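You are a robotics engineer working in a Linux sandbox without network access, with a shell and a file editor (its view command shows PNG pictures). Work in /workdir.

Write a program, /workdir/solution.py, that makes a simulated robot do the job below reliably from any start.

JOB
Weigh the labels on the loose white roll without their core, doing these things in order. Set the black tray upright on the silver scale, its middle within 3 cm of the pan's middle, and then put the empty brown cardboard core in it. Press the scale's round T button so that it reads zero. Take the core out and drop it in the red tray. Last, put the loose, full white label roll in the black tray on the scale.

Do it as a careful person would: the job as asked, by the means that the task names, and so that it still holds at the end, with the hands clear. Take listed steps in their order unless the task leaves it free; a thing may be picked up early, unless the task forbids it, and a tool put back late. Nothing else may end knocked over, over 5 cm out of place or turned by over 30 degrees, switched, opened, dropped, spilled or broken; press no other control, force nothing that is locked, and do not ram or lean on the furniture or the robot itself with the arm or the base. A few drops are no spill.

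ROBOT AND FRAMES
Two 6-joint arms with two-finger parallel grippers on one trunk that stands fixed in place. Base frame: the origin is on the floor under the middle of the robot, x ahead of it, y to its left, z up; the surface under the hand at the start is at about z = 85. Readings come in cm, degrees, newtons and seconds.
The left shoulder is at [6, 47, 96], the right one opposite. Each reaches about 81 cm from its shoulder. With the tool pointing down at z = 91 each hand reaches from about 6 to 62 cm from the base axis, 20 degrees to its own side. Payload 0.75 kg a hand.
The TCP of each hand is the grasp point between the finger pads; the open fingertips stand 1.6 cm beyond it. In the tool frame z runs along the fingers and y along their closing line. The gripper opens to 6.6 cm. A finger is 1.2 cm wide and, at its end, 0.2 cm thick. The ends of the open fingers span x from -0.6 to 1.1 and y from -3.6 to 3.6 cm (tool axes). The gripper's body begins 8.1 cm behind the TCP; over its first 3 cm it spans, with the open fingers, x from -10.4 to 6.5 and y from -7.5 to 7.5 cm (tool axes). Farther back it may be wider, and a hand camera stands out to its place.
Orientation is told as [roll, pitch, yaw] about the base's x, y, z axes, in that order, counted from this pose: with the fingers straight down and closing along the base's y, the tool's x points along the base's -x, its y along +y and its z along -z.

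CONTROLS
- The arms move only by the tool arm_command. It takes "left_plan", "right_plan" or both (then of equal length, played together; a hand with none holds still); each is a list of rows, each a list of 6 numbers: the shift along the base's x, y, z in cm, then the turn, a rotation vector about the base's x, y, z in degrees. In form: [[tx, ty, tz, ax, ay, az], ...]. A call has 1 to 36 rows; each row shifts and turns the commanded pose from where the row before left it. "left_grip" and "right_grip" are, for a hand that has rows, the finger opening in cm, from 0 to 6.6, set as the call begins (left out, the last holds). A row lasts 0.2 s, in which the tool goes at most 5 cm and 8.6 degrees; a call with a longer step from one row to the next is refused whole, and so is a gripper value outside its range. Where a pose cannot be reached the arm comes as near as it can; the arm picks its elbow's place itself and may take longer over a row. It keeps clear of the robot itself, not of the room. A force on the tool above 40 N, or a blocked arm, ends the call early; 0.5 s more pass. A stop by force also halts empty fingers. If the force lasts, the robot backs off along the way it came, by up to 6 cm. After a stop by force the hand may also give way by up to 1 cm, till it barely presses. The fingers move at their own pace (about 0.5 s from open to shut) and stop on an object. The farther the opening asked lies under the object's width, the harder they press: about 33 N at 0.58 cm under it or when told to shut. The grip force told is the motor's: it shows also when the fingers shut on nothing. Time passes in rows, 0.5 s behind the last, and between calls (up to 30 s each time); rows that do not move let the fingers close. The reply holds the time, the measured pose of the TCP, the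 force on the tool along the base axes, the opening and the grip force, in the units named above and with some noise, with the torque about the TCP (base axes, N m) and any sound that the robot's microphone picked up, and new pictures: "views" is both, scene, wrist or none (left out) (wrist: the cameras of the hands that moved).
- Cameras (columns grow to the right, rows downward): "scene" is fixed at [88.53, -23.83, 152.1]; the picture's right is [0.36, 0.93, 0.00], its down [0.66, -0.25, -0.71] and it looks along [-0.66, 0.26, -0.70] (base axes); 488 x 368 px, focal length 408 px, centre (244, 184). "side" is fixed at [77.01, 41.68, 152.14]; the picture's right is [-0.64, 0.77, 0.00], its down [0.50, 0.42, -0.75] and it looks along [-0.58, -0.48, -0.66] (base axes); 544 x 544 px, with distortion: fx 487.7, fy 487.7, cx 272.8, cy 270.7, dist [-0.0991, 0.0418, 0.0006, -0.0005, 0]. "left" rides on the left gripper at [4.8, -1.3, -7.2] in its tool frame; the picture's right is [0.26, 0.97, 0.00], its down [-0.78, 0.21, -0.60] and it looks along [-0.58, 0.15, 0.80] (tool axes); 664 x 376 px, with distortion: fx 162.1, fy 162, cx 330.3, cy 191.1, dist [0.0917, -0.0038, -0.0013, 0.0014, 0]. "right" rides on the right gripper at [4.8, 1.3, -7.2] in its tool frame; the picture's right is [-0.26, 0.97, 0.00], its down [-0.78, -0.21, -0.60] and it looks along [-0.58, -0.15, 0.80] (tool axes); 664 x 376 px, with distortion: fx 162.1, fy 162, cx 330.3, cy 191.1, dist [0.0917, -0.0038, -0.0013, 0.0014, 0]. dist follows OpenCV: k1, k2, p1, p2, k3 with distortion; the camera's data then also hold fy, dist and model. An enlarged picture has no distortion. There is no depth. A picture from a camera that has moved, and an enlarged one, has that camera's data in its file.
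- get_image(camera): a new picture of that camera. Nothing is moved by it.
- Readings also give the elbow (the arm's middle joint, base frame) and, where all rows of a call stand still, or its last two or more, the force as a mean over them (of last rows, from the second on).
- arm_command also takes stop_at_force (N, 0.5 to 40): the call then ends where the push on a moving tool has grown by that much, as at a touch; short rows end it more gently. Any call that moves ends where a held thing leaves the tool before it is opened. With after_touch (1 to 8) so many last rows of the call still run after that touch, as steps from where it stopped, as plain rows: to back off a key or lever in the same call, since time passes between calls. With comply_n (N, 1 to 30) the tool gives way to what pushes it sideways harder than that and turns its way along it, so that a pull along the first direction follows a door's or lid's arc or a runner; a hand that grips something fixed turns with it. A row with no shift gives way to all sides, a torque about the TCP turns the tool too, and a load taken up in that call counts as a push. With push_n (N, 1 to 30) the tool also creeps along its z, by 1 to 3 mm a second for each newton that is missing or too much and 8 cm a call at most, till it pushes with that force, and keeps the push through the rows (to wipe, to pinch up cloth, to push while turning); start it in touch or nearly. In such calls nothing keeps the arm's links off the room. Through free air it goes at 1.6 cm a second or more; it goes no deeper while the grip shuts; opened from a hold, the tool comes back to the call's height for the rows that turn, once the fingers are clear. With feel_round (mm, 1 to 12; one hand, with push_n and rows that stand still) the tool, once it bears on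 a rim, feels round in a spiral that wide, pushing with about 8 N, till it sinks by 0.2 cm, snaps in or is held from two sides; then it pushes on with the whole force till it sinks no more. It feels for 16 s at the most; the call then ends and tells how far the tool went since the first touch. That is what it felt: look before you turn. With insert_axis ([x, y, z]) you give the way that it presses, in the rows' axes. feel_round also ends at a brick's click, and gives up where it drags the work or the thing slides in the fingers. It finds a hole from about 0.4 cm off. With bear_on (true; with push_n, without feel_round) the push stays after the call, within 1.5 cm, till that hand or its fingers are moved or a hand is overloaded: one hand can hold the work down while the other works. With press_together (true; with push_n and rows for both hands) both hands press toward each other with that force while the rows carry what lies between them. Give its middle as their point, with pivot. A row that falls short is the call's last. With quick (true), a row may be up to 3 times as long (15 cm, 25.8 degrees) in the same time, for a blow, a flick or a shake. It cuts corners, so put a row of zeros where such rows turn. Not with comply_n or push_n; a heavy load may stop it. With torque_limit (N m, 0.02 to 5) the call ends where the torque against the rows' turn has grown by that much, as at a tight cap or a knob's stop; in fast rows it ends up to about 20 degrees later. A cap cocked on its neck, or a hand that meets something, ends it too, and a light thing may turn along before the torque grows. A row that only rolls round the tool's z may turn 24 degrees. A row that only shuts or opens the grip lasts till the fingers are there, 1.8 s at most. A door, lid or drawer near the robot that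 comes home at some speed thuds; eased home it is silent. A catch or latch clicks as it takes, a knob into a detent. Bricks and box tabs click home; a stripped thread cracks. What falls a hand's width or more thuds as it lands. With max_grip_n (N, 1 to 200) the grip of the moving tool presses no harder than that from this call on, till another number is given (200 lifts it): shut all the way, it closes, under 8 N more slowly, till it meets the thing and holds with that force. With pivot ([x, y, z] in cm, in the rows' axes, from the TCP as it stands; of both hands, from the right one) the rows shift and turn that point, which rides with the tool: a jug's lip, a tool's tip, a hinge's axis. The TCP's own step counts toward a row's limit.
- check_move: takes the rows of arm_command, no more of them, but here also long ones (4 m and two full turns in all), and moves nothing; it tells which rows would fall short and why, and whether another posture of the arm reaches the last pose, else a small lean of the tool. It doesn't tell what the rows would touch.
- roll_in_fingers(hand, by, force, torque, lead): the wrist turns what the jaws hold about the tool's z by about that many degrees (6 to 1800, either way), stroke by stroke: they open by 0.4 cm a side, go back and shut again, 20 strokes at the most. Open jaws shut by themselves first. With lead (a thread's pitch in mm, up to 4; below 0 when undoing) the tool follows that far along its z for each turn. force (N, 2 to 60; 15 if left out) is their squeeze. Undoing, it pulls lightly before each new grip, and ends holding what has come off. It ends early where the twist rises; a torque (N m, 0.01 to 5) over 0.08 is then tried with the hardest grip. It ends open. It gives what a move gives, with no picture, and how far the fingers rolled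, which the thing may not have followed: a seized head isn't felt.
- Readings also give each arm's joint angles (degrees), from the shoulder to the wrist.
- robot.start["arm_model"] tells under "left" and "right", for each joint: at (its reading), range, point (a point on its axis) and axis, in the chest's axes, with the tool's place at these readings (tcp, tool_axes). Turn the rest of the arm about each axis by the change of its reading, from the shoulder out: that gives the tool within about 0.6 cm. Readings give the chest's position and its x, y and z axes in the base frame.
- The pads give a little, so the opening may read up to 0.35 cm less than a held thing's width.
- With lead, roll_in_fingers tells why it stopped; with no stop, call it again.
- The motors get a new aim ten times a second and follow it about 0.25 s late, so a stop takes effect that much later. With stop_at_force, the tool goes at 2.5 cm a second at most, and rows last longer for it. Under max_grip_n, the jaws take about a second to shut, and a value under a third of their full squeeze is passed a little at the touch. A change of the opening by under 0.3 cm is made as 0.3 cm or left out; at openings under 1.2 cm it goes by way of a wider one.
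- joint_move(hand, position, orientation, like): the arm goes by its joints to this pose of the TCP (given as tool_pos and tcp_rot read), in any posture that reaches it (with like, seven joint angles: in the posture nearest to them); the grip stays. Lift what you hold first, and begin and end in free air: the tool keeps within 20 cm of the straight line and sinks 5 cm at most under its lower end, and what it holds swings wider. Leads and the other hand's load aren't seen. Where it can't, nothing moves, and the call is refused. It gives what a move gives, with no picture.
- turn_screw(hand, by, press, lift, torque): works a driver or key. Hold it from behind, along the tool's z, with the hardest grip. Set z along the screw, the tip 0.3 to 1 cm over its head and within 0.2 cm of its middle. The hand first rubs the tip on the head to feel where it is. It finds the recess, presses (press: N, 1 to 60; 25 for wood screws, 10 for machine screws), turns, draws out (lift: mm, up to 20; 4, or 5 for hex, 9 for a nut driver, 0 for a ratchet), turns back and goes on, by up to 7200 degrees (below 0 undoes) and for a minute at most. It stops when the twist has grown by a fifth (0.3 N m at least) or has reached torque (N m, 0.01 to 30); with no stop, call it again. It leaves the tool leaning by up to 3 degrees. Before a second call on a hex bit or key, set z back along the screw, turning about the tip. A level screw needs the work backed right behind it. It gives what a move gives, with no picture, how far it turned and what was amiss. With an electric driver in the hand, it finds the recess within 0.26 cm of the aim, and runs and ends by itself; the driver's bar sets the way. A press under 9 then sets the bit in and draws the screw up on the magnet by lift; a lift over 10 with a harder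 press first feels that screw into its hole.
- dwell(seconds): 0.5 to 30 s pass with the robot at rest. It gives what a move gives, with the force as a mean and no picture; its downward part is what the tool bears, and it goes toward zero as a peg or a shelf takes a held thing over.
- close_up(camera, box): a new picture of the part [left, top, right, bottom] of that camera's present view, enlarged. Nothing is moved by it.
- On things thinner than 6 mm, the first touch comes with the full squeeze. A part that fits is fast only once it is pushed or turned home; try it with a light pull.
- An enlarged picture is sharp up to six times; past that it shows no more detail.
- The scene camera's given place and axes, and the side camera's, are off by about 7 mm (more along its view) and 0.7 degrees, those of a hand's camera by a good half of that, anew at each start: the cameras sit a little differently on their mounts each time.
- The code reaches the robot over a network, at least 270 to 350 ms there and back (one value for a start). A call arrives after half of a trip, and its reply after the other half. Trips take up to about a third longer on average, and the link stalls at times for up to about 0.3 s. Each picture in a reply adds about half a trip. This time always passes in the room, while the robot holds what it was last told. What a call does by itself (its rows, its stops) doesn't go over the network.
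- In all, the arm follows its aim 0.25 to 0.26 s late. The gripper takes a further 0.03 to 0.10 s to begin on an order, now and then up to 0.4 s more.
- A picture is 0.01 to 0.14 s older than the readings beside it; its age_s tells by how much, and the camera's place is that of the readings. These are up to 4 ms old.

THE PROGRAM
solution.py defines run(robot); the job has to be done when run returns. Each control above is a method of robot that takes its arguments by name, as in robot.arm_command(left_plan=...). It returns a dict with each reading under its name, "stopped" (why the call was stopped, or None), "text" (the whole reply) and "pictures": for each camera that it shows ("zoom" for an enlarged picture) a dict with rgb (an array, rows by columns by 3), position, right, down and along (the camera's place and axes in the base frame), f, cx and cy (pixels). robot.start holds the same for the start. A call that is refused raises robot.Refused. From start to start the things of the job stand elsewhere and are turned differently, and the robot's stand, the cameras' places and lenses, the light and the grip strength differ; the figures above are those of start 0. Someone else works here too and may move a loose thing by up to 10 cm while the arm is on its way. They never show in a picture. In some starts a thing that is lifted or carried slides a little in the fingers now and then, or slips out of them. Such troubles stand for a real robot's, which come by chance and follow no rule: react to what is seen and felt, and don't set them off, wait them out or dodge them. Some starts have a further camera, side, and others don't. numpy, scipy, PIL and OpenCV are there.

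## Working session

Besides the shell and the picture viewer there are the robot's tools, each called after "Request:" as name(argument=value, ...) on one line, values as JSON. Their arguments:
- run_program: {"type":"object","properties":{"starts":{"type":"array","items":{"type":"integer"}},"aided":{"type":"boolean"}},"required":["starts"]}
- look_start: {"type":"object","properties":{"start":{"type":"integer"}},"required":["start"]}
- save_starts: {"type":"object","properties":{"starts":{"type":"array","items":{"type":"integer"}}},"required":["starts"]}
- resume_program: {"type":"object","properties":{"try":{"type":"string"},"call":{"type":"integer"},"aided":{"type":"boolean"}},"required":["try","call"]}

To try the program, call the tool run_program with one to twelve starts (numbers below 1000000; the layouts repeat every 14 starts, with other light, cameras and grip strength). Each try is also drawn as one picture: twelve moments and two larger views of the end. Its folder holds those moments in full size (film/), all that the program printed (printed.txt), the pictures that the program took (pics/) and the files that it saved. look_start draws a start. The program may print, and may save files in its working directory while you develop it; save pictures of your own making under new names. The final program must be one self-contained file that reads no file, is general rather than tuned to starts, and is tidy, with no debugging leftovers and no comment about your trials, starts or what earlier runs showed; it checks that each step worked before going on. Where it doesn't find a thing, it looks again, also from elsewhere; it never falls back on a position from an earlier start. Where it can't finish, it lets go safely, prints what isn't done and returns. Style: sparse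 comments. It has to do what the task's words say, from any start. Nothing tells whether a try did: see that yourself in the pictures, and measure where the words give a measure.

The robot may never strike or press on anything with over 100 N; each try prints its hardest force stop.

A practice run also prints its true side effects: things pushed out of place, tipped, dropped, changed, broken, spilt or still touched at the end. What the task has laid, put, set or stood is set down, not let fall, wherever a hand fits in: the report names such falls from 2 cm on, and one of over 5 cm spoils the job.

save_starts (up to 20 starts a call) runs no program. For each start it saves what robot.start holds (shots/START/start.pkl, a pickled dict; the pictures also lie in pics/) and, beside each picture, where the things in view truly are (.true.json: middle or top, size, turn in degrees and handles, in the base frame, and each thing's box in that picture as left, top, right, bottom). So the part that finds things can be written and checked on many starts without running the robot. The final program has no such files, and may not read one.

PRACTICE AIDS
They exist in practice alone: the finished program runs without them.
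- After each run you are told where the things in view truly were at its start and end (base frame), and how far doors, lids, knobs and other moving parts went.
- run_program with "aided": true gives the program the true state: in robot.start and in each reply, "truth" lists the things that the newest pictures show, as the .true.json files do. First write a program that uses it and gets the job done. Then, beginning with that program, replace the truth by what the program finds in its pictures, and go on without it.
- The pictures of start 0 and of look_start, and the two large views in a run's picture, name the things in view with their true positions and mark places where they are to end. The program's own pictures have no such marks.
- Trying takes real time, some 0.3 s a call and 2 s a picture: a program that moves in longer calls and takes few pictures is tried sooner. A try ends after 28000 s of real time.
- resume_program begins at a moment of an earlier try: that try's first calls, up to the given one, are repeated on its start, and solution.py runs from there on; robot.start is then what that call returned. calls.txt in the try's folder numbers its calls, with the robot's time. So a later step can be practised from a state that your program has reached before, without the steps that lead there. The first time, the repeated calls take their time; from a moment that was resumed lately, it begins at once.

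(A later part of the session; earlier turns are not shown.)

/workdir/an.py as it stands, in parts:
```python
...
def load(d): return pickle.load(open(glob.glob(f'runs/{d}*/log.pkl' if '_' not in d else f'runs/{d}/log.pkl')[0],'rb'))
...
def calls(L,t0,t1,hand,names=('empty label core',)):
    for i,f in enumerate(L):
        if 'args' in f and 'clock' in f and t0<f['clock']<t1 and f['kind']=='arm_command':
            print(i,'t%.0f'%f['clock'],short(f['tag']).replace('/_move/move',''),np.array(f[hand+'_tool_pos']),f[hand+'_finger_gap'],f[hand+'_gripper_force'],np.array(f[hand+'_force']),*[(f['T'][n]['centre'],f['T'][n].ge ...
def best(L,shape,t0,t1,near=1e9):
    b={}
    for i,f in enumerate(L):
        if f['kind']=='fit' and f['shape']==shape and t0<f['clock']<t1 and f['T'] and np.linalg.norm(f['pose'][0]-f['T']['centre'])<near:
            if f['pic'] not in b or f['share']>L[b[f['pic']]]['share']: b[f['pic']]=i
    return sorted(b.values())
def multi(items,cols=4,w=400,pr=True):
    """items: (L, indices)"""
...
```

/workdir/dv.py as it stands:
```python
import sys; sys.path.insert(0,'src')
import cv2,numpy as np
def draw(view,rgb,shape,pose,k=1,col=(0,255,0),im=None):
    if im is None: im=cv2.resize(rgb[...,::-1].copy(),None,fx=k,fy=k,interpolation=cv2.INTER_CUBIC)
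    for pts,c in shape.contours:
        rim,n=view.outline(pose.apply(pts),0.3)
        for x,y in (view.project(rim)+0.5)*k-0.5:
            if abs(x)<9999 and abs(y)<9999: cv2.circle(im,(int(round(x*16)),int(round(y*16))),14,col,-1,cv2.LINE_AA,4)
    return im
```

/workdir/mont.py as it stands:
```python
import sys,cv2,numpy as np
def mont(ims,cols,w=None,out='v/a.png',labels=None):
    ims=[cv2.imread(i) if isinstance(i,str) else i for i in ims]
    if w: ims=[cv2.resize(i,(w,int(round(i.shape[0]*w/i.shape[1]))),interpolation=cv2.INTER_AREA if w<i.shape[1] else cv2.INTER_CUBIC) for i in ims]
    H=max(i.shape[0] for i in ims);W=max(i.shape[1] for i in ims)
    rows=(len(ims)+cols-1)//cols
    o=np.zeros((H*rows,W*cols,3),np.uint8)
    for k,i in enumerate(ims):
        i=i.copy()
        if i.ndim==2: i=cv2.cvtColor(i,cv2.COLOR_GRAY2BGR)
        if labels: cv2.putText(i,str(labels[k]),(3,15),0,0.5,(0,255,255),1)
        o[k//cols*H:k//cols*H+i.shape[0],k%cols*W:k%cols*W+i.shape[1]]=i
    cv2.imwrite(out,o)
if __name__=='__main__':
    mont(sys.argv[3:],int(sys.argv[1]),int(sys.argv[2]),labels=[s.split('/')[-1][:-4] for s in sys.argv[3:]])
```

View /workdir/v/a.png

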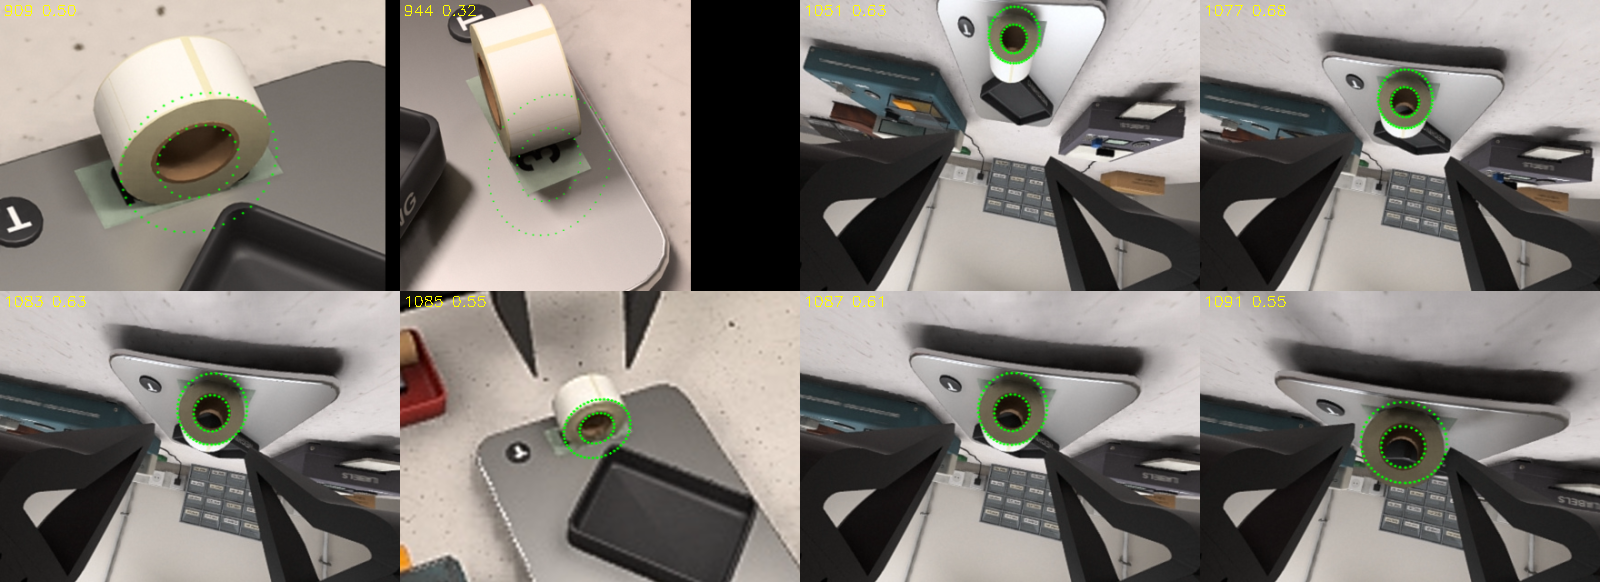

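Request:
run_program(starts=[17,20,16,18,19,21,22,23], aided=true)

```text
start 17: the program ran to its end; ended at 245 s after 154 calls; force stops 0; side effects: none; picture: runs/014_start17/film.png
truly, at the start (base frame, cm): weighing tray middle [36.9, 29.4, 86.1], turned 36.0 degrees; parts scale pan top [49.8, 0.0, 86.8], turned -90.0 degrees; empty label core middle [40.7, -23.8, 86.3], turned 131.0 degrees; parts scale tare button middle [39.4, -5.5, 86.9], slid to -0.0 (shut 0.0, open 0.2); reject tray middle [29.0, -14.0, 86.1], turned -90.0 degrees; spare label roll middle [25.8, 4.0, 86.3], turned 100.0 degrees; 1000 microfarad 16 volt radial capacitor middle [29.0, -16.6, 86.0], turned 16.0 degrees; 1000 microfarad 16 volt radial capacitor middle [29.0, -14.0, 86.0], turned 8.0 degrees; 1000 microfarad 16 volt radial capacitor middle [29.0, -11.4, 86.0], turned 0.0 degrees; tester cover middle [51.4, -17.8, 92.0], turned to -0.0 degrees (shut 0.0, open 100.0); tester start key middle [50.8, -26.5, 90.2], slid to -0.0 (shut 0.0, open 0.2); tester switch middle [50.5, -31.3, 90.8], slid to 0.0 (shut 0.0, open 1.4); parts scale middle [48.0, 0.0, 85.9], turned -90.0 degrees; printer switch middle [53.3, 16.7, 91.3], slid to 0.0 (shut 0.0, open 1.4); tester dial middle [56.8, -27.5, 90.9], turned to 0.0 degrees (shut 0.0, open 120.0); capacitor tester middle [56.0, -24.0, 90.0], turned -90.0 degrees
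truly, at the end (base frame, cm): weighing tray middle [49.3, 0.9, 87.9], turned 42.0 degrees; parts scale pan top [49.8, 0.0, 86.8], turned -90.0 degrees; empty label core middle [26.9, -10.7, 87.2], turned 129.0 degrees; parts scale tare button middle [39.4, -5.5, 86.9], slid to -0.0 (shut 0.0, open 0.2); reject tray middle [29.0, -14.0, 86.1], turned -90.0 degrees; spare label roll middle [49.6, 0.5, 88.5], turned 95.0 degrees; 1000 microfarad 16 volt radial capacitor middle [29.0, -16.6, 86.0], turned 16.0 degrees; 1000 microfarad 16 volt radial capacitor middle [29.0, -14.0, 86.0], turned 8.0 degrees; 1000 microfarad 16 volt radial capacitor middle [29.0, -11.4, 86.0], turned 0.0 degrees; tester switch middle [50.5, -31.3, 90.8], slid to 0.0 (shut 0.0, open 1.4); tester start key middle [50.8, -26.5, 90.2], slid to -0.0 (shut 0.0, open 0.2); print key middle [53.1, 23.5, 90.7], slid to -0.0 (shut 0.0, open 0.2); tester cover middle [51.4, -17.8, 92.0], turned to -0.0 degrees (shut 0.0, open 100.0); printer switch middle [53.3, 16.7, 91.3], slid to 0.0 (shut 0.0, open 1.4); tester dial middle [56.8, -27.5, 90.9], turned to 0.0 degrees (shut 0.0, open 120.0); capacitor tester middle [56.0, -24.0, 90.0], turned -90.0 degrees
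truly, parts that move: parts scale tare button slides from 0 (shut) to 2 (open) mm: -0 at the start, -0 to 2 on the way, -0 at the end; tester cover turns from 0 (shut) to 100 (open) degrees: -0 at the start, -0 to -0 on the way, -0 at the end; tester start key slides from 0 (shut) to 2 (open) mm: -0 at the start, -0 to -0 on the way, -0 at the end; tester switch slides from 0 (shut) to 14 (open) mm: 0 at the start, 0 to 0 on the way, 0 at the end; printer switch slides from 0 (shut) to 14 (open) mm: 0 at the start, 0 to 0 on the way, 0 at the end; tester dial turns from 0 (shut) to 120 (open) degrees: 0 at the start, 0 to 0 on the way, 0 at the end; print key slides from 0 (shut) to 2 (open) mm: -0 at the start, -0 to -0 on the way, -0 at the end; printer lid turns from 0 (shut) to 100 (open) degrees: -0 at the start, -0 to -0 on the way, -0 at the end
Next: set the black tray on the scale
  plan black tray left az -54 lean 28 twist 4 tilt 0 off [0. 0. 0.] t 7.1
Next: put the core in the black tray
  plan core right az 30 lean 28 twist 10 tilt 0 off [-1.11  0.03 -0.01] t 61.5
Next: zero the scale
Next: drop the core in the red tray
  plan core left az -45 lean 28 twist -5 tilt 0 off [-0.47 -0.52 -0.56] t 142.4
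Next: put the label roll in the black tray
  plan label roll left az -45 lean 28 twist -5 tilt 0 off [-0.46 -0.25 -0.06] t 188.8
Done: the scale shows the weight of the labels without their core.
cpu 18 clock 242 calls 154

start 20: the program ran to its end; ended at 238 s after 147 calls; force stops 0; side effects: none; picture: runs/014_start20/film.png
truly, at the start (base frame, cm): weighing tray middle [40.2, 25.4, 86.1], turned -34.0 degrees; parts scale pan top [54.8, -5.0, 86.8], turned -90.0 degrees; empty label core middle [41.6, -30.4, 86.3], turned -34.0 degrees; parts scale tare button middle [44.4, -10.5, 86.9], slid to -0.0 (shut 0.0, open 0.2); reject tray middle [34.0, -19.0, 86.1], turned -90.0 degrees; spare label roll middle [34.3, 5.6, 86.3], turned -70.0 degrees; 1000 microfarad 16 volt radial capacitor middle [34.0, -19.0, 86.0], turned 8.0 degrees; 1000 microfarad 16 volt radial capacitor middle [34.0, -16.4, 86.0], turned 0.0 degrees; 1000 microfarad 16 volt radial capacitor middle [34.0, -21.6, 86.0], turned 16.0 degrees; tester cover middle [56.4, -22.8, 92.0], turned to -0.0 degrees (shut 0.0, open 100.0); tester start key middle [55.8, -31.5, 90.2], slid to -0.0 (shut 0.0, open 0.2); printer switch middle [58.3, 11.7, 91.3], slid to 0.0 (shut 0.0, open 1.4); parts scale middle [53.0, -5.0, 85.9], turned -90.0 degrees; print key middle [58.1, 18.5, 90.7], slid to -0.0 (shut 0.0, open 0.2); tester switch middle [55.5, -36.3, 90.8], slid to 0.0 (shut 0.0, open 1.4); tester dial middle [61.8, -32.5, 90.9], turned to 0.0 degrees (shut 0.0, open 120.0)
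truly, at the end (base frame, cm): weighing tray middle [54.7, -5.5, 87.9], turned -111.0 degrees; parts scale pan top [54.8, -5.0, 86.8], turned -90.0 degrees; empty label core middle [35.9, -22.3, 87.2], turned -8.0 degrees; parts scale tare button middle [44.4, -10.5, 86.9], slid to -0.0 (shut 0.0, open 0.2); reject tray middle [34.0, -19.0, 86.1], turned -90.0 degrees; spare label roll middle [54.7, -5.6, 88.5], turned -94.0 degrees; 1000 microfarad 16 volt radial capacitor middle [34.0, -21.7, 86.0], turned 19.0 degrees; 1000 microfarad 16 volt radial capacitor middle [34.0, -19.0, 86.0], turned 8.0 degrees; 1000 microfarad 16 volt radial capacitor middle [34.0, -16.4, 86.0], turned 0.0 degrees; tester switch middle [55.5, -36.3, 90.8], slid to 0.0 (shut 0.0, open 1.4); tester start key middle [55.8, -31.5, 90.2], slid to -0.0 (shut 0.0, open 0.2); tester cover middle [56.4, -22.8, 92.0], turned to -0.0 degrees (shut 0.0, open 100.0); print key middle [58.1, 18.5, 90.7], slid to -0.0 (shut 0.0, open 0.2); tester dial middle [61.8, -32.5, 90.9], turned to 0.0 degrees (shut 0.0, open 120.0); capacitor tester middle [61.0, -29.0, 90.0], turned -90.0 degrees; lot card middle [57.0, 52.0, 85.0], turned -90.0 degrees
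truly, parts that move: parts scale tare button slides from 0 (shut) to 2 (open) mm: -0 at the start, -0 to 2 on the way, -0 at the end; tester cover turns from 0 (shut) to 100 (open) degrees: -0 at the start, -0 to -0 on the way, -0 at the end; tester start key slides from 0 (shut) to 2 (open) mm: -0 at the start, -0 to -0 on the way, -0 at the end; printer switch slides from 0 (shut) to 14 (open) mm: 0 at the start, 0 to 0 on the way, 0 at the end; print key slides from 0 (shut) to 2 (open) mm: -0 at the start, -0 to -0 on the way, -0 at the end; tester switch slides from 0 (shut) to 14 (open) mm: 0 at the start, 0 to 0 on the way, 0 at the end; tester dial turns from 0 (shut) to 120 (open) degrees: 0 at the start, 0 to 0 on the way, 0 at the end; printer lid turns from 0 (shut) to 100 (open) degrees: -0 at the start, -0 to -0 on the way, -0 at the end
Next: set the black tray on the scale
  plan black tray left az 56 lean 42 twist -76 tilt 0 off [0. 0. 0.] t 13.5
Next: put the core in the black tray
  plan core right az 30 lean 28 twist -0 tilt 0 off [-1.22 -1.56  0.03] t 67.2
Next: zero the scale
Trouble: the scale is not where it was expected
Next: zero the scale
Next: drop the core in the red tray
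  plan core right az 15 lean 28 twist 25 tilt 0 off [-1.09 -0.73 -0.1 ] t 148.8
Next: put the label roll in the black tray
  plan label roll right az 45 lean 28 twist -25 tilt 0 off [-1.02 -0.53 -0.18] t 192.3
Done: the scale shows the weight of the labels without their core.
cpu 15 clock 235 calls 147

start 16: the program ran to its end; ended at 307 s after 200 calls; force stops 0; side effects: reject tray was pushed out of place; picture: runs/014_start16/film.png
truly, at the start (base frame, cm): weighing tray middle [36.6, 25.6, 86.1], turned -135.0 degrees; parts scale pan top [49.8, 0.0, 86.8], turned -90.0 degrees; empty label core middle [42.8, -18.1, 86.3], turned -63.0 degrees; parts scale tare button middle [39.4, -5.5, 86.9], slid to -0.0 (shut 0.0, open 0.2); reject tray middle [29.0, -14.0, 86.1], turned -90.0 degrees; spare label roll middle [31.9, 3.2, 86.3], turned -54.0 degrees; 1000 microfarad 16 volt radial capacitor middle [29.0, -14.0, 86.0], turned 8.0 degrees; 1000 microfarad 16 volt radial capacitor middle [29.0, -16.6, 86.0], turned 16.0 degrees; 1000 microfarad 16 volt radial capacitor middle [29.0, -11.4, 86.0], turned 0.0 degrees; tester cover middle [51.4, -17.8, 92.0], turned to -0.0 degrees (shut 0.0, open 100.0); tester start key middle [50.8, -26.5, 90.2], slid to -0.0 (shut 0.0, open 0.2); parts scale middle [48.0, 0.0, 85.9], turned -90.0 degrees; tester switch middle [50.5, -31.3, 90.8], slid to 0.0 (shut 0.0, open 1.4); tester dial middle [56.8, -27.5, 90.9], turned to 0.0 degrees (shut 0.0, open 120.0); capacitor tester middle [56.0, -24.0, 90.0], turned -90.0 degrees; printer switch middle [53.3, 16.7, 91.3], slid to 0.0 (shut 0.0, open 1.4)
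truly, at the end (base frame, cm): weighing tray middle [49.7, 0.1, 87.9], turned -141.0 degrees; parts scale pan top [49.8, 0.0, 86.8], turned -90.0 degrees; empty label core middle [26.2, -17.6, 86.7], turned -35.0 degrees; parts scale tare button middle [39.4, -5.5, 86.9], slid to -0.0 (shut 0.0, open 0.2); reject tray middle [22.9, -15.7, 86.1], turned -49.0 degrees; spare label roll middle [49.7, 0.5, 88.5], turned -58.0 degrees; 1000 microfarad 16 volt radial capacitor middle [20.7, -15.5, 86.1], turned 53.0 degrees; 1000 microfarad 16 volt radial capacitor middle [20.5, -13.7, 86.0], turned 40.0 degrees; 1000 microfarad 16 volt radial capacitor middle [19.9, -12.2, 86.0], turned 41.0 degrees; tester switch middle [50.5, -31.3, 90.8], slid to 0.0 (shut 0.0, open 1.4); tester start key middle [50.8, -26.5, 90.2], slid to -0.0 (shut 0.0, open 0.2); tester cover middle [51.4, -17.8, 92.0], turned to -0.0 degrees (shut 0.0, open 100.0); print key middle [53.1, 23.5, 90.7], slid to -0.0 (shut 0.0, open 0.2); tester dial middle [56.8, -27.5, 90.9], turned to 0.0 degrees (shut 0.0, open 120.0); printer switch middle [53.3, 16.7, 91.3], slid to 0.0 (shut 0.0, open 1.4); capacitor tester middle [56.0, -24.0, 90.0], turned -90.0 degrees
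truly, parts that move: parts scale tare button slides from 0 (shut) to 2 (open) mm: -0 at the start, -0 to 2 on the way, -0 at the end; tester cover turns from 0 (shut) to 100 (open) degrees: -0 at the start, -0 to -0 on the way, -0 at the end; tester start key slides from 0 (shut) to 2 (open) mm: -0 at the start, -0 to -0 on the way, -0 at the end; tester switch slides from 0 (shut) to 14 (open) mm: 0 at the start, 0 to 0 on the way, 0 at the end; tester dial turns from 0 (shut) to 120 (open) degrees: 0 at the start, 0 to 0 on the way, 0 at the end; printer switch slides from 0 (shut) to 14 (open) mm: 0 at the start, 0 to 0 on the way, 0 at the end; print key slides from 0 (shut) to 2 (open) mm: -0 at the start, -0 to -0 on the way, -0 at the end; printer lid turns from 0 (shut) to 100 (open) degrees: -0 at the start, -0 to -0 on the way, -0 at the end
Next: set the black tray on the scale
  plan black tray left az -45 lean 28 twist -5 tilt 0 off [0. 0. 0.] t 7.3
Next: put the core in the black tray
  plan core right az 45 lean 28 twist -5 tilt 0 off [ 1.27  1.21 -0.12] t 68.6
Trouble: the core is not where it was expected
Next: put the core in the black tray
  plan core right az 30 lean 28 twist 10 tilt 0 off [ 1.27  1.21 -0.12] t 86.7
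Next: zero the scale
Next: drop the core in the red tray
  plan core right az 45 lean 28 twist -5 tilt 0 off [ 1.54  1.41 -0.13] t 161.1
Next: drop the core in the red tray
  plan core right az 0 lean 48 twist 40 tilt 28 off [1.67 1.26 0.13] t 205.7
Next: put the label roll in the black tray
  plan label roll left az -45 lean 28 twist -5 tilt 0 off [1.67 1.26 0.13] t 258.7
Done: the scale shows the weight of the labels without their core.
cpu 22 clock 303 calls 200

start 18: the program ran to its end; ended at 251 s after 167 calls; force stops 1, the hardest at 40 N; side effects: none; picture: runs/014_start18/film.png
truly, at the start (base frame, cm): weighing tray middle [33.5, 20.1, 86.1], turned -69.0 degrees; parts scale pan top [49.8, 0.0, 86.8], turned -90.0 degrees; empty label core middle [29.0, -5.2, 86.3], turned -39.0 degrees; parts scale tare button middle [39.4, -5.5, 86.9], slid to -0.0 (shut 0.0, open 0.2); reject tray middle [29.0, -14.0, 86.1], turned -90.0 degrees; spare label roll middle [32.2, 9.3, 86.3], turned 7.0 degrees; printer switch middle [53.3, 16.7, 91.3], slid to 0.0 (shut 0.0, open 1.4); print key middle [53.1, 23.5, 90.7], slid to -0.0 (shut 0.0, open 0.2); 1000 microfarad 16 volt radial capacitor middle [29.0, -11.4, 86.0], turned 0.0 degrees; 1000 microfarad 16 volt radial capacitor middle [29.0, -14.0, 86.0], turned 8.0 degrees; 1000 microfarad 16 volt radial capacitor middle [29.0, -16.6, 86.0], turned 16.0 degrees; label printer middle [56.1, 20.0, 87.7], turned -90.0 degrees; printer lid middle [60.3, 20.0, 90.8], turned to -0.0 degrees (shut 0.0, open 100.0); label roll middle [60.6, 20.0, 88.5], turned -90.0 degrees; parts scale middle [48.0, 0.0, 85.9], turned -90.0 degrees; tester cover middle [51.4, -17.8, 92.0], turned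 to -0.0 degrees (shut 0.0, open 100.0)
truly, at the end (base frame, cm): weighing tray middle [49.6, -0.3, 87.9], turned -110.0 degrees; parts scale pan top [49.8, 0.0, 86.8], turned -90.0 degrees; empty label core middle [27.1, -17.3, 87.2], turned -60.0 degrees; parts scale tare button middle [39.4, -5.5, 86.9], slid to -0.0 (shut 0.0, open 0.2); reject tray middle [29.0, -14.0, 86.1], turned -90.0 degrees; spare label roll middle [49.4, -0.2, 88.5], turned 13.0 degrees; 1000 microfarad 16 volt radial capacitor middle [29.0, -16.6, 86.0], turned 16.0 degrees; 1000 microfarad 16 volt radial capacitor middle [29.0, -14.0, 86.1], turned 8.0 degrees; 1000 microfarad 16 volt radial capacitor middle [29.0, -11.4, 86.1], turned 0.0 degrees; tester switch middle [50.5, -31.3, 90.8], slid to 0.0 (shut 0.0, open 1.4); tester start key middle [50.8, -26.5, 90.2], slid to -0.0 (shut 0.0, open 0.2); print key middle [53.1, 23.5, 90.7], slid to -0.0 (shut 0.0, open 0.2); tester cover middle [51.4, -17.8, 92.0], turned to -0.0 degrees (shut 0.0, open 100.0); tester dial middle [56.8, -27.5, 90.9], turned to 0.0 degrees (shut 0.0, open 120.0); printer switch middle [53.3, 16.7, 91.3], slid to 0.0 (shut 0.0, open 1.4); capacitor tester middle [56.0, -24.0, 90.0], turned -90.0 degrees
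truly, parts that move: parts scale tare button slides from 0 (shut) to 2 (open) mm: -0 at the start, -0 to 2 on the way, -0 at the end; printer switch slides from 0 (shut) to 14 (open) mm: 0 at the start, 0 to 0 on the way, 0 at the end; print key slides from 0 (shut) to 2 (open) mm: -0 at the start, -0 to -0 on the way, -0 at the end; printer lid turns from 0 (shut) to 100 (open) degrees: -0 at the start, -0 to -0 on the way, -0 at the end; tester cover turns from 0 (shut) to 100 (open) degrees: -0 at the start, -0 to -0 on the way, -0 at the end; tester switch slides from 0 (shut) to 14 (open) mm: 0 at the start, 0 to 0 on the way, 0 at the end; tester start key slides from 0 (shut) to 2 (open) mm: -0 at the start, -0 to -0 on the way, -0 at the end; tester dial turns from 0 (shut) to 120 (open) degrees: 0 at the start, 0 to 0 on the way, 0 at the end
Next: set the black tray on the scale
  plan black tray left az 21 lean 21 twist -31 tilt 0 off [0. 0. 0.] t 6.4
Trouble: stopped in row 1 (left hand): the force on the tool passed its limit at 40 N (the readings are from after the stop); the commanded pose is now the measured one
Next: set the black tray on the scale
  plan black tray left az 21 lean 21 twist -41 tilt 0 off [-0.59  0.99 -0.79] t 46.4
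Next: put the core in the black tray
  plan core left az -60 lean 28 twist 10 tilt 0 off [-0.91  0.85 -0.6 ] t 93.1
Next: zero the scale
Next: drop the core in the red tray
  plan core left az -30 lean 35 twist -20 tilt 0 off [-1.17  0.43 -0.2 ] t 162.3
Next: put the label roll in the black tray
  plan label roll left az -45 lean 28 twist 5 tilt 0 off [-0.7   0.73  0.04] t 209.0
Done: the scale shows the weight of the labels without their core.
cpu 13 clock 250 calls 167

start 19: the program ran to its end; ended at 236 s after 157 calls; force stops 0; side effects: none; picture: runs/014_start19/film.png
truly, at the start (base frame, cm): weighing tray middle [34.4, 19.8, 86.1], turned -136.0 degrees; parts scale pan top [49.8, 0.0, 86.8], turned -90.0 degrees; empty label core middle [31.4, -25.5, 86.3], turned -26.0 degrees; parts scale tare button middle [39.4, -5.5, 86.9], slid to -0.0 (shut 0.0, open 0.2); reject tray middle [29.0, -14.0, 86.1], turned -90.0 degrees; spare label roll middle [23.3, 2.0, 86.3], turned 105.0 degrees; 1000 microfarad 16 volt radial capacitor middle [29.0, -14.0, 86.0], turned 8.0 degrees; 1000 microfarad 16 volt radial capacitor middle [29.0, -16.6, 86.0], turned 16.0 degrees; 1000 microfarad 16 volt radial capacitor middle [29.0, -11.4, 86.0], turned 0.0 degrees; tester cover middle [51.4, -17.8, 92.0], turned to -0.0 degrees (shut 0.0, open 100.0); tester start key middle [50.8, -26.5, 90.2], slid to -0.0 (shut 0.0, open 0.2); tester switch middle [50.5, -31.3, 90.8], slid to 0.0 (shut 0.0, open 1.4); parts scale middle [48.0, 0.0, 85.9], turned -90.0 degrees; printer switch middle [53.3, 16.7, 91.3], slid to 0.0 (shut 0.0, open 1.4); tester dial middle [56.8, -27.5, 90.9], turned to 0.0 degrees (shut 0.0, open 120.0); capacitor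 tester middle [56.0, -24.0, 90.0], turned -90.0 degrees
truly, at the end (base frame, cm): weighing tray middle [49.8, -0.1, 87.9], turned -129.0 degrees; parts scale pan top [49.8, 0.0, 86.8], turned -90.0 degrees; empty label core middle [31.1, -17.6, 87.2], turned -34.0 degrees; parts scale tare button middle [39.4, -5.5, 86.9], slid to -0.0 (shut 0.0, open 0.2); reject tray middle [29.0, -14.0, 86.1], turned -90.0 degrees; spare label roll middle [49.8, -0.2, 88.5], turned 115.0 degrees; 1000 microfarad 16 volt radial capacitor middle [29.0, -16.6, 86.0], turned 17.0 degrees; 1000 microfarad 16 volt radial capacitor middle [29.0, -14.0, 86.0], turned 8.0 degrees; 1000 microfarad 16 volt radial capacitor middle [29.0, -11.4, 86.0], turned 0.0 degrees; tester switch middle [50.5, -31.3, 90.8], slid to 0.0 (shut 0.0, open 1.4); tester start key middle [50.8, -26.5, 90.2], slid to -0.0 (shut 0.0, open 0.2); tester cover middle [51.4, -17.8, 92.0], turned to -0.0 degrees (shut 0.0, open 100.0); print key middle [53.1, 23.5, 90.7], slid to -0.0 (shut 0.0, open 0.2); tester dial middle [56.8, -27.5, 90.9], turned to 0.0 degrees (shut 0.0, open 120.0); printer switch middle [53.3, 16.7, 91.3], slid to 0.0 (shut 0.0, open 1.4); capacitor tester middle [56.0, -24.0, 90.0], turned -90.0 degrees
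truly, parts that move: parts scale tare button slides from 0 (shut) to 2 (open) mm: -0 at the start, -0 to 2 on the way, -0 at the end; tester cover turns from 0 (shut) to 100 (open) degrees: -0 at the start, -0 to -0 on the way, -0 at the end; tester start key slides from 0 (shut) to 2 (open) mm: -0 at the start, -0 to -0 on the way, -0 at the end; tester switch slides from 0 (shut) to 14 (open) mm: 0 at the start, 0 to 0 on the way, 0 at the end; printer switch slides from 0 (shut) to 14 (open) mm: 0 at the start, 0 to 0 on the way, 0 at the end; tester dial turns from 0 (shut) to 120 (open) degrees: 0 at the start, 0 to 0 on the way, 0 at the end; print key slides from 0 (shut) to 2 (open) mm: -0 at the start, -0 to -0 on the way, -0 at the end; printer lid turns from 0 (shut) to 100 (open) degrees: -0 at the start, -0 to -0 on the way, -0 at the end
Next: set the black tray on the scale
  plan black tray left az -46 lean 21 twist 6 tilt 0 off [0. 0. 0.] t 6.8
Trouble: the black tray is not where it was expected
Next: set the black tray on the scale
  plan black tray left az -45 lean 21 twist 5 tilt 0 off [0. 0. 0.] t 28.4
Next: put the core in the black tray
  plan core right az 45 lean 28 twist 5 tilt 0 off [ 0.97 -1.04  0.06] t 72.9
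Next: zero the scale
Next: drop the core in the red tray
  plan core right az 60 lean 28 twist -20 tilt 0 off [ 0.92 -0.53 -0.05] t 147.0
Next: put the label roll in the black tray
  plan label roll left az -60 lean 28 twist 10 tilt 0 off [ 1.1  -0.78  0.28] t 189.7
Done: the scale shows the weight of the labels without their core.
cpu 14 clock 234 calls 157

start 21: the program ran to its end; ended at 233 s after 153 calls; force stops 0; side effects: none; picture: runs/014_start21/film.png
truly, at the start (base frame, cm): weighing tray middle [29.8, 22.4, 86.1], turned 11.0 degrees; parts scale pan top [49.8, 0.0, 86.8], turned -90.0 degrees; empty label core middle [42.0, -28.1, 86.3], turned 106.0 degrees; parts scale tare button middle [39.4, -5.5, 86.9], slid to -0.0 (shut 0.0, open 0.2); reject tray middle [29.0, -14.0, 86.1], turned -90.0 degrees; spare label roll middle [23.1, 12.5, 86.3], turned -176.0 degrees; 1000 microfarad 16 volt radial capacitor middle [29.0, -16.6, 86.0], turned 16.0 degrees; 1000 microfarad 16 volt radial capacitor middle [29.0, -14.0, 86.0], turned 8.0 degrees; 1000 microfarad 16 volt radial capacitor middle [29.0, -11.4, 86.0], turned 0.0 degrees; tester cover middle [51.4, -17.8, 92.0], turned to -0.0 degrees (shut 0.0, open 100.0); printer switch middle [53.3, 16.7, 91.3], slid to 0.0 (shut 0.0, open 1.4); tester start key middle [50.8, -26.5, 90.2], slid to -0.0 (shut 0.0, open 0.2); print key middle [53.1, 23.5, 90.7], slid to -0.0 (shut 0.0, open 0.2); parts scale middle [48.0, 0.0, 85.9], turned -90.0 degrees; tester switch middle [50.5, -31.3, 90.8], slid to 0.0 (shut 0.0, open 1.4); label printer middle [56.1, 20.0, 87.7], turned -90.0 degrees
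truly, at the end (base frame, cm): weighing tray middle [50.1, 0.4, 87.9], turned 39.0 degrees; parts scale pan top [49.8, 0.0, 86.8], turned -90.0 degrees; empty label core middle [26.9, -10.5, 87.2], turned 111.0 degrees; parts scale tare button middle [39.4, -5.5, 86.9], slid to -0.0 (shut 0.0, open 0.2); reject tray middle [29.0, -14.0, 86.1], turned -90.0 degrees; spare label roll middle [50.1, 0.6, 88.5], turned 178.0 degrees; 1000 microfarad 16 volt radial capacitor middle [29.0, -16.6, 86.0], turned 16.0 degrees; 1000 microfarad 16 volt radial capacitor middle [29.0, -14.0, 86.0], turned 8.0 degrees; 1000 microfarad 16 volt radial capacitor middle [28.7, -11.0, 86.0], turned 0.0 degrees; tester switch middle [50.5, -31.3, 90.8], slid to 0.0 (shut 0.0, open 1.4); tester start key middle [50.8, -26.5, 90.2], slid to -0.0 (shut 0.0, open 0.2); print key middle [53.1, 23.5, 90.7], slid to -0.0 (shut 0.0, open 0.2); tester cover middle [51.4, -17.8, 92.0], turned to -0.0 degrees (shut 0.0, open 100.0); printer switch middle [53.3, 16.7, 91.3], slid to 0.0 (shut 0.0, open 1.4); tester dial middle [56.8, -27.5, 90.9], turned to 0.0 degrees (shut 0.0, open 120.0); capacitor tester middle [56.0, -24.0, 90.0], turned -90.0 degrees
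truly, parts that move: parts scale tare button slides from 0 (shut) to 2 (open) mm: -0 at the start, -0 to 2 on the way, -0 at the end; tester cover turns from 0 (shut) to 100 (open) degrees: -0 at the start, -0 to -0 on the way, -0 at the end; printer switch slides from 0 (shut) to 14 (open) mm: 0 at the start, 0 to 0 on the way, 0 at the end; tester start key slides from 0 (shut) to 2 (open) mm: -0 at the start, -0 to -0 on the way, -0 at the end; print key slides from 0 (shut) to 2 (open) mm: -0 at the start, -0 to -0 on the way, -0 at the end; tester switch slides from 0 (shut) to 14 (open) mm: 0 at the start, 0 to 0 on the way, 0 at the end; printer lid turns from 0 (shut) to 100 (open) degrees: -0 at the start, -0 to -0 on the way, -0 at the end; tester dial turns from 0 (shut) to 120 (open) degrees: 0 at the start, 0 to 0 on the way, 0 at the end
Next: set the black tray on the scale
  plan black tray left az -78 lean 28 twist 28 tilt 0 off [0. 0. 0.] t 6.7
Next: put the core in the black tray
  plan core right az 30 lean 28 twist 10 tilt 0 off [-1.41  0.06 -0.3 ] t 67.7
Next: zero the scale
Next: drop the core in the red tray
  plan core left az -45 lean 28 twist 5 tilt 0 off [-1.06 -0.94 -0.81] t 144.6
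Next: put the label roll in the black tray
  plan label roll left az -45 lean 28 twist -5 tilt 0 off [-1.22 -0.55  0.18] t 189.0
Done: the scale shows the weight of the labels without their core.
cpu 14 clock 231 calls 153

start 22: the program ran to its end; ended at 247 s after 175 calls; force stops 0; side effects: none; picture: runs/014_start22/film.png
truly, at the start (base frame, cm): weighing tray middle [37.4, 28.6, 86.1], turned 37.0 degrees; parts scale pan top [49.8, 0.0, 86.8], turned -90.0 degrees; empty label core middle [39.0, -27.8, 86.3], turned -168.0 degrees; parts scale tare button middle [39.4, -5.5, 86.9], slid to -0.0 (shut 0.0, open 0.2); reject tray middle [29.0, -14.0, 86.1], turned -90.0 degrees; spare label roll middle [24.4, 10.8, 86.3], turned -149.0 degrees; 1000 microfarad 16 volt radial capacitor middle [29.0, -14.0, 86.0], turned 8.0 degrees; 1000 microfarad 16 volt radial capacitor middle [29.0, -16.6, 86.0], turned 16.0 degrees; 1000 microfarad 16 volt radial capacitor middle [29.0, -11.4, 86.0], turned 0.0 degrees; tester cover middle [51.4, -17.8, 92.0], turned to -0.0 degrees (shut 0.0, open 100.0); tester start key middle [50.8, -26.5, 90.2], slid to -0.0 (shut 0.0, open 0.2); parts scale middle [48.0, 0.0, 85.9], turned -90.0 degrees; tester switch middle [50.5, -31.3, 90.8], slid to 0.0 (shut 0.0, open 1.4); printer switch middle [53.3, 16.7, 91.3], slid to 0.0 (shut 0.0, open 1.4); tester dial middle [56.8, -27.5, 90.9], turned to 0.0 degrees (shut 0.0, open 120.0); capacitor tester middle [56.0, -24.0, 90.0], turned -90.0 degrees
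truly, at the end (base frame, cm): weighing tray middle [50.6, 0.2, 87.9], turned 38.0 degrees; parts scale pan top [49.8, 0.0, 86.8], turned -90.0 degrees; empty label core middle [31.4, -17.5, 87.2], turned -161.0 degrees; parts scale tare button middle [39.4, -5.5, 86.9], slid to -0.0 (shut 0.0, open 0.2); reject tray middle [29.7, -14.8, 86.1], turned -79.0 degrees; spare label roll middle [51.6, 0.8, 88.5], turned -154.0 degrees; 1000 microfarad 16 volt radial capacitor middle [30.0, -17.5, 86.0], turned 25.0 degrees; 1000 microfarad 16 volt radial capacitor middle [29.6, -14.3, 86.1], turned 18.0 degrees; 1000 microfarad 16 volt radial capacitor middle [29.3, -11.7, 86.1], turned 5.0 degrees; tester switch middle [50.5, -31.3, 90.8], slid to 0.0 (shut 0.0, open 1.4); tester start key middle [50.8, -26.5, 90.2], slid to -0.0 (shut 0.0, open 0.2); tester cover middle [51.4, -17.8, 92.0], turned to -0.0 degrees (shut 0.0, open 100.0); print key middle [53.1, 23.5, 90.7], slid to -0.0 (shut 0.0, open 0.2); tester dial middle [56.8, -27.5, 90.9], turned to 0.0 degrees (shut 0.0, open 120.0); printer switch middle [53.3, 16.7, 91.3], slid to 0.0 (shut 0.0, open 1.4); capacitor tester middle [56.0, -24.0, 90.0], turned -90.0 degrees
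truly, parts that move: parts scale tare button slides from 0 (shut) to 2 (open) mm: -0 at the start, -0 to 2 on the way, -0 at the end; tester cover turns from 0 (shut) to 100 (open) degrees: -0 at the start, -0 to -0 on the way, -0 at the end; tester start key slides from 0 (shut) to 2 (open) mm: -0 at the start, -0 to -0 on the way, -0 at the end; tester switch slides from 0 (shut) to 14 (open) mm: 0 at the start, 0 to 0 on the way, 0 at the end; printer switch slides from 0 (shut) to 14 (open) mm: 0 at the start, 0 to 0 on the way, 0 at the end; tester dial turns from 0 (shut) to 120 (open) degrees: 0 at the start, 0 to 0 on the way, 0 at the end; print key slides from 0 (shut) to 2 (open) mm: -0 at the start, -0 to -0 on the way, -0 at the end; printer lid turns from 0 (shut) to 100 (open) degrees: -0 at the start, -0 to -0 on the way, -0 at the end
Next: set the black tray on the scale
  plan black tray left az -52 lean 28 twist 2 tilt 0 off [0. 0. 0.] t 6.7
Next: put the core in the black tray
  plan core right az 30 lean 28 twist 10 tilt 0 off [-0.11 -0.37 -0.56] t 60.1
Next: zero the scale
Next: drop the core in the red tray
  plan core left az -45 lean 42 twist -5 tilt 0 off [-0.73  0.13  0.09] t 147.7
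Next: put the label roll in the black tray
  plan label roll left az -45 lean 35 twist -5 tilt 0 off [-0.16 -0.8  -1.05] t 195.0
Done: the scale shows the weight of the labels without their core.
cpu 23 clock 242 calls 175

start 23: the program ran to its end; ended at 258 s after 174 calls; force stops 0; side effects: none; picture: runs/014_start23/film.png
truly, at the start (base frame, cm): weighing tray middle [38.0, 18.0, 86.1], turned -90.0 degrees; parts scale pan top [49.8, 0.0, 86.8], turned -90.0 degrees; empty label core middle [33.8, -23.8, 86.3], turned -58.0 degrees; parts scale tare button middle [39.4, -5.5, 86.9], slid to -0.0 (shut 0.0, open 0.2); reject tray middle [29.0, -14.0, 86.1], turned -90.0 degrees; spare label roll middle [29.9, 21.5, 86.3], turned -100.0 degrees; 1000 microfarad 16 volt radial capacitor middle [29.0, -11.4, 86.0], turned 0.0 degrees; 1000 microfarad 16 volt radial capacitor middle [29.0, -14.0, 86.0], turned 8.0 degrees; 1000 microfarad 16 volt radial capacitor middle [29.0, -16.6, 86.0], turned 16.0 degrees; tester cover middle [51.4, -17.8, 92.0], turned to -0.0 degrees (shut 0.0, open 100.0); parts scale middle [48.0, 0.0, 85.9], turned -90.0 degrees; printer switch middle [53.3, 16.7, 91.3], slid to 0.0 (shut 0.0, open 1.4); tester start key middle [50.8, -26.5, 90.2], slid to -0.0 (shut 0.0, open 0.2); print key middle [53.1, 23.5, 90.7], slid to -0.0 (shut 0.0, open 0.2); tester switch middle [50.5, -31.3, 90.8], slid to 0.0 (shut 0.0, open 1.4); tester dial middle [56.8, -27.5, 90.9], turned to 0.0 degrees (shut 0.0, open 120.0)
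truly, at the end (base frame, cm): weighing tray middle [50.2, 1.0, 87.9], turned -121.0 degrees; parts scale pan top [49.8, 0.0, 86.8], turned -90.0 degrees; empty label core middle [26.8, -10.4, 87.2], turned -58.0 degrees; parts scale tare button middle [39.4, -5.5, 86.9], slid to -0.0 (shut 0.0, open 0.2); reject tray middle [29.0, -14.0, 86.1], turned -90.0 degrees; spare label roll middle [50.6, 1.5, 88.5], turned -135.0 degrees; 1000 microfarad 16 volt radial capacitor middle [29.0, -16.6, 86.0], turned 16.0 degrees; 1000 microfarad 16 volt radial capacitor middle [29.0, -14.0, 86.0], turned 8.0 degrees; 1000 microfarad 16 volt radial capacitor middle [29.0, -11.4, 86.0], turned 0.0 degrees; tester switch middle [50.5, -31.3, 90.8], slid to 0.0 (shut 0.0, open 1.4); tester start key middle [50.8, -26.5, 90.2], slid to -0.0 (shut 0.0, open 0.2); print key middle [53.1, 23.5, 90.7], slid to -0.0 (shut 0.0, open 0.2); tester cover middle [51.4, -17.8, 92.0], turned to -0.0 degrees (shut 0.0, open 100.0); printer switch middle [53.3, 16.7, 91.3], slid to 0.0 (shut 0.0, open 1.4); tester dial middle [56.8, -27.5, 90.9], turned to 0.0 degrees (shut 0.0, open 120.0); capacitor tester middle [56.0, -24.0, 90.0], turned -90.0 degrees
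truly, parts that move: parts scale tare button slides from 0 (shut) to 2 (open) mm: -0 at the start, -0 to 2 on the way, -0 at the end; tester cover turns from 0 (shut) to 100 (open) degrees: -0 at the start, -0 to -0 on the way, -0 at the end; printer switch slides from 0 (shut) to 14 (open) mm: 0 at the start, 0 to 0 on the way, 0 at the end; tester start key slides from 0 (shut) to 2 (open) mm: -0 at the start, -0 to -0 on the way, -0 at the end; print key slides from 0 (shut) to 2 (open) mm: -0 at the start, -0 to -0 on the way, -0 at the end; tester switch slides from 0 (shut) to 14 (open) mm: 0 at the start, 0 to 0 on the way, 0 at the end; tester dial turns from 0 (shut) to 120 (open) degrees: 0 at the start, 0 to 0 on the way, 0 at the end; printer lid turns from 0 (shut) to 100 (open) degrees: -0 at the start, -0 to -0 on the way, -0 at the end
Next: set the black tray on the scale
  plan black tray left az 0 lean 28 twist -30 tilt 0 off [0. 0. 0.] t 7.0
Next: put the core in the black tray
  plan core right az 45 lean 28 twist 5 tilt 0 off [ 0.29  2.09 -0.49] t 54.5
Next: zero the scale
Next: drop the core in the red tray
  plan core left az -45 lean 28 twist -5 tilt 0 off [ 0.25  1.13 -0.84] t 137.8
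Next: put the label roll in the black tray
  plan label roll left az -45 lean 28 twist 5 tilt 0 off [ 0.11  1.63 -0.1 ] t 182.0
Trouble: stopped in row 4 (left hand): the held thing left the tool; the commanded pose is now the measured one
Next: put the label roll in the black tray
  plan label roll left az -15 lean 28 twist -25 tilt 0 off [ 0.14  2.   -0.4 ] t 215.3
Done: the scale shows the weight of the labels without their core.
cpu 18 clock 256 calls 174
```

```bash
cd /workdir; python3 - <<'E'
from an import *
L=load('014_start16')
calls(L,186,252,'right',('empty label core','reject tray'))
ix=best(L,'core',195,260,6)
multi([(L,ix[:12])],4,400)
E
```

```text
299 t187 discard/carry/settle [50.74  0.79 93.86] 2.6 8.3 [-2.3 -3.4 -8.9] ([50.3, 0.5, 92.3], 1) ([29.0, -14.0, 86.1], 0)
301 t191 discard/carry [ 30.66 -16.93  92.4 ] 2.6 8.6 [ 7.7 12.9 -0.6] ([30.4, -17.1, 91.0], 1) ([29.0, -14.0, 86.1], 0)
303 t192 discard/carry/settle [ 30.66 -17.23  91.93] 2.59 8.2 [0.2 2.8 6.9] ([30.4, -17.4, 90.5], 1) ([29.0, -14.0, 86.1], 0)
307 t194 discard/view/picture [ 30.62 -17.28  91.79] 2.59 8.6 [0.7 1.9 7. ] ([30.4, -17.4, 90.4], 1) ([29.0, -14.0, 86.1], 0)
309 t195 discard/settle [ 30.65 -17.04  90.99] 2.59 8.5 [2.  2.5 6.4] ([30.4, -17.2, 89.6], 2) ([29.0, -14.0, 86.1], 0)
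311 t198 discard [ 31.18 -17.51  89.46] 2.59 8.7 [4.9 8.5 1.5] ([30.9, -17.7, 88.0], 1) ([29.0, -14.0, 86.1], 0)
313 t200 discard/release/grip [ 31.18 -17.5   89.46] 4.19 0.1 [0.2 1.9 1.6] ([31.2, -17.8, 87.2], 28) ([29.0, -14.0, 86.1], 0)
314 t202 withdraw/park [ 30.28 -18.29  92.33] 4.19 0.0 [  1.4   0.  -10.3] ([31.2, -17.8, 87.2], 28) ([29.0, -14.0, 86.1], 0)
316 t203 withdraw/park [ 28.16 -20.06 100.37] 4.19 0.2 [ 0.3 -0.7 -9.5] ([31.2, -17.8, 87.2], 28) ([29.0, -14.0, 86.1], 0)
318 t206 withdraw/park [ 23.91 -32.86 104.07] 4.19 0.0 [  0.1   1.1 -10.2] ([31.2, -17.8, 87.2], 28) ([29.0, -14.0, 86.1], 0)
400 t213 discard/pick/grip [ 23.92 -32.89 104.31] 4.49 0.1 [ 0.6  3.4 -4. ] ([31.2, -17.8, 87.2], 28) ([29.0, -14.0, 86.1], 0)
401 t216 discard/pick/H [ 24.75 -16.26 101.  ] 4.49 0.0 [ -0.5 -14.5  -4.8] ([31.2, -17.8, 87.2], 28) ([29.0, -14.0, 86.1], 0)
403 t217 discard/pick/H/view/picture [ 24.77 -16.16 101.02] 4.49 0.1 [ -0.2 -12.7  -3. ] ([31.2, -17.8, 87.2], 28) ([29.0, -14.0, 86.1], 0)
439 t220 discard/pick/H/settle [ 27.36 -18.33  93.89] 4.49 0.0 [-1.2  3.1  6.3] ([31.2, -17.8, 87.2], 28) ([29.0, -14.0, 86.1], 0)
441 t221 discard/pick/H/view/picture [ 27.41 -18.36  93.8 ] 4.49 0.0 [-1.6  3.1  7.4] ([31.2, -17.8, 87.2], 28) ([29.0, -14.0, 86.1], 0)
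477 t223 discard/pick/H/settle [ 29.05 -18.32  90.94] 4.49 0.1 [-1.   4.   6.2] ([31.2, -17.8, 87.2], 28) ([29.0, -14.0, 86.1], 0)
479 t224 discard/pick/H/view/picture [ 29.07 -18.33  90.86] 4.49 0.0 [-1.5  2.   6.7] ([31.2, -17.8, 87.2], 28) ([29.0, -14.0, 86.1], 0)
485 t226 discard/pick/H/view/picture [ 29.08 -18.39  90.78] 4.49 0.1 [-1.9  1.   5.9] ([31.2, -17.8, 87.2], 28) ([29.0, -14.0, 86.1], 0)
487 t228 discard/pick/H/settle [ 30.73 -18.32  88.01] 4.49 0.1 [ -6.2 -11.2   2.8] ([31.2, -17.8, 87.2], 28) ([29.0, -14.0, 86.1], 0)
489 t229 discard/pick/view/picture [ 30.76 -18.28  87.96] 4.49 0.1 [ -6.3 -11.5   3.7] ([31.2, -17.8, 87.2], 28) ([29.0, -14.0, 86.1], 0)
491 t237 discard/pick/grip [ 30.95 -18.07  87.96] 2.9 7.7 [-3.8 -6.5  2.5] ([31.3, -17.5, 87.4], 22) ([29.1, -13.6, 86.1], 0)
492 t238 discard/carry/settle [ 30.76 -18.4   91.71] 2.9 7.7 [  1.9  -2.5 -11. ] ([31.1, -17.9, 91.1], 22) ([28.9, -14.0, 89.7], 2)
494 t241 discard/carry [ 27.32 -17.08  92.03] 2.9 8.0 [ 4.2 14.8 -4.3] ([27.6, -16.6, 91.4], 22) ([23.5, -15.0, 89.9], 3)
506 t246 discard/view/picture [ 27.3  -17.17  92.06] 2.9 8.6 [ 2.5  9.2 -2.5] ([27.6, -16.7, 91.4], 22) ([23.5, -15.1, 89.9], 3)
508 t248 discard/settle [ 27.24 -17.24  90.7 ] 2.9 7.6 [0.4 2.6 5.2] ([27.6, -16.7, 90.1], 22) ([23.4, -15.2, 88.5], 3)
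510 t250 discard [ 26.79 -17.85  89.36] 2.9 8.3 [ 7.6 11.4 -4.6] ([27.1, -17.1, 88.8], 21) ([22.9, -15.6, 87.2], 4)
335 t206 S/match/best_of zoom core 0.76 [-2.05 -1.77 -0.55] tilt 73
355 t206 S/match/best_of zoom core 0.78 [-0.02  0.34 -0.55] tilt 28
388 t206 S/match/best_of zoom core 0.31 [-0.26  1.36 -0.55] tilt 74
421 t217 discard/pick/H/spot/match right core 0.79 [ 0.34 -0.45 -1.21] tilt 29
444 t221 discard/pick/H/spot/match/best_of right core 0.66 [-0.07 -0.37 -0.75] tilt 44
480 t224 discard/pick/H/spot/match right core 0.75 [-0.05 -0.42 -0.53] tilt 29
482 t224 discard/pick/H/moved/find/unmoved scene core 0.20 [-1.18 -0.46 -0.4 ] tilt 28
484 t224 discard/pick/H/moved/find/unmoved side core 0.55 [-0.05  0.76 -0.4 ] tilt 28
486 t226 discard/pick/H/spot/match right core 0.72 [-0.04 -0.46 -0.55] tilt 29
490 t229 discard/pick/spot/match right core 0.70 [-0.09 -0.49 -0.39] tilt 28
528 t259 S/find/unmoved scene core 0.00 [4.96 0.37 0.1 ] tilt 28
529 t259 S/find/unmoved side core 0.00 [4.96 0.37 0.1 ] tilt 28
```

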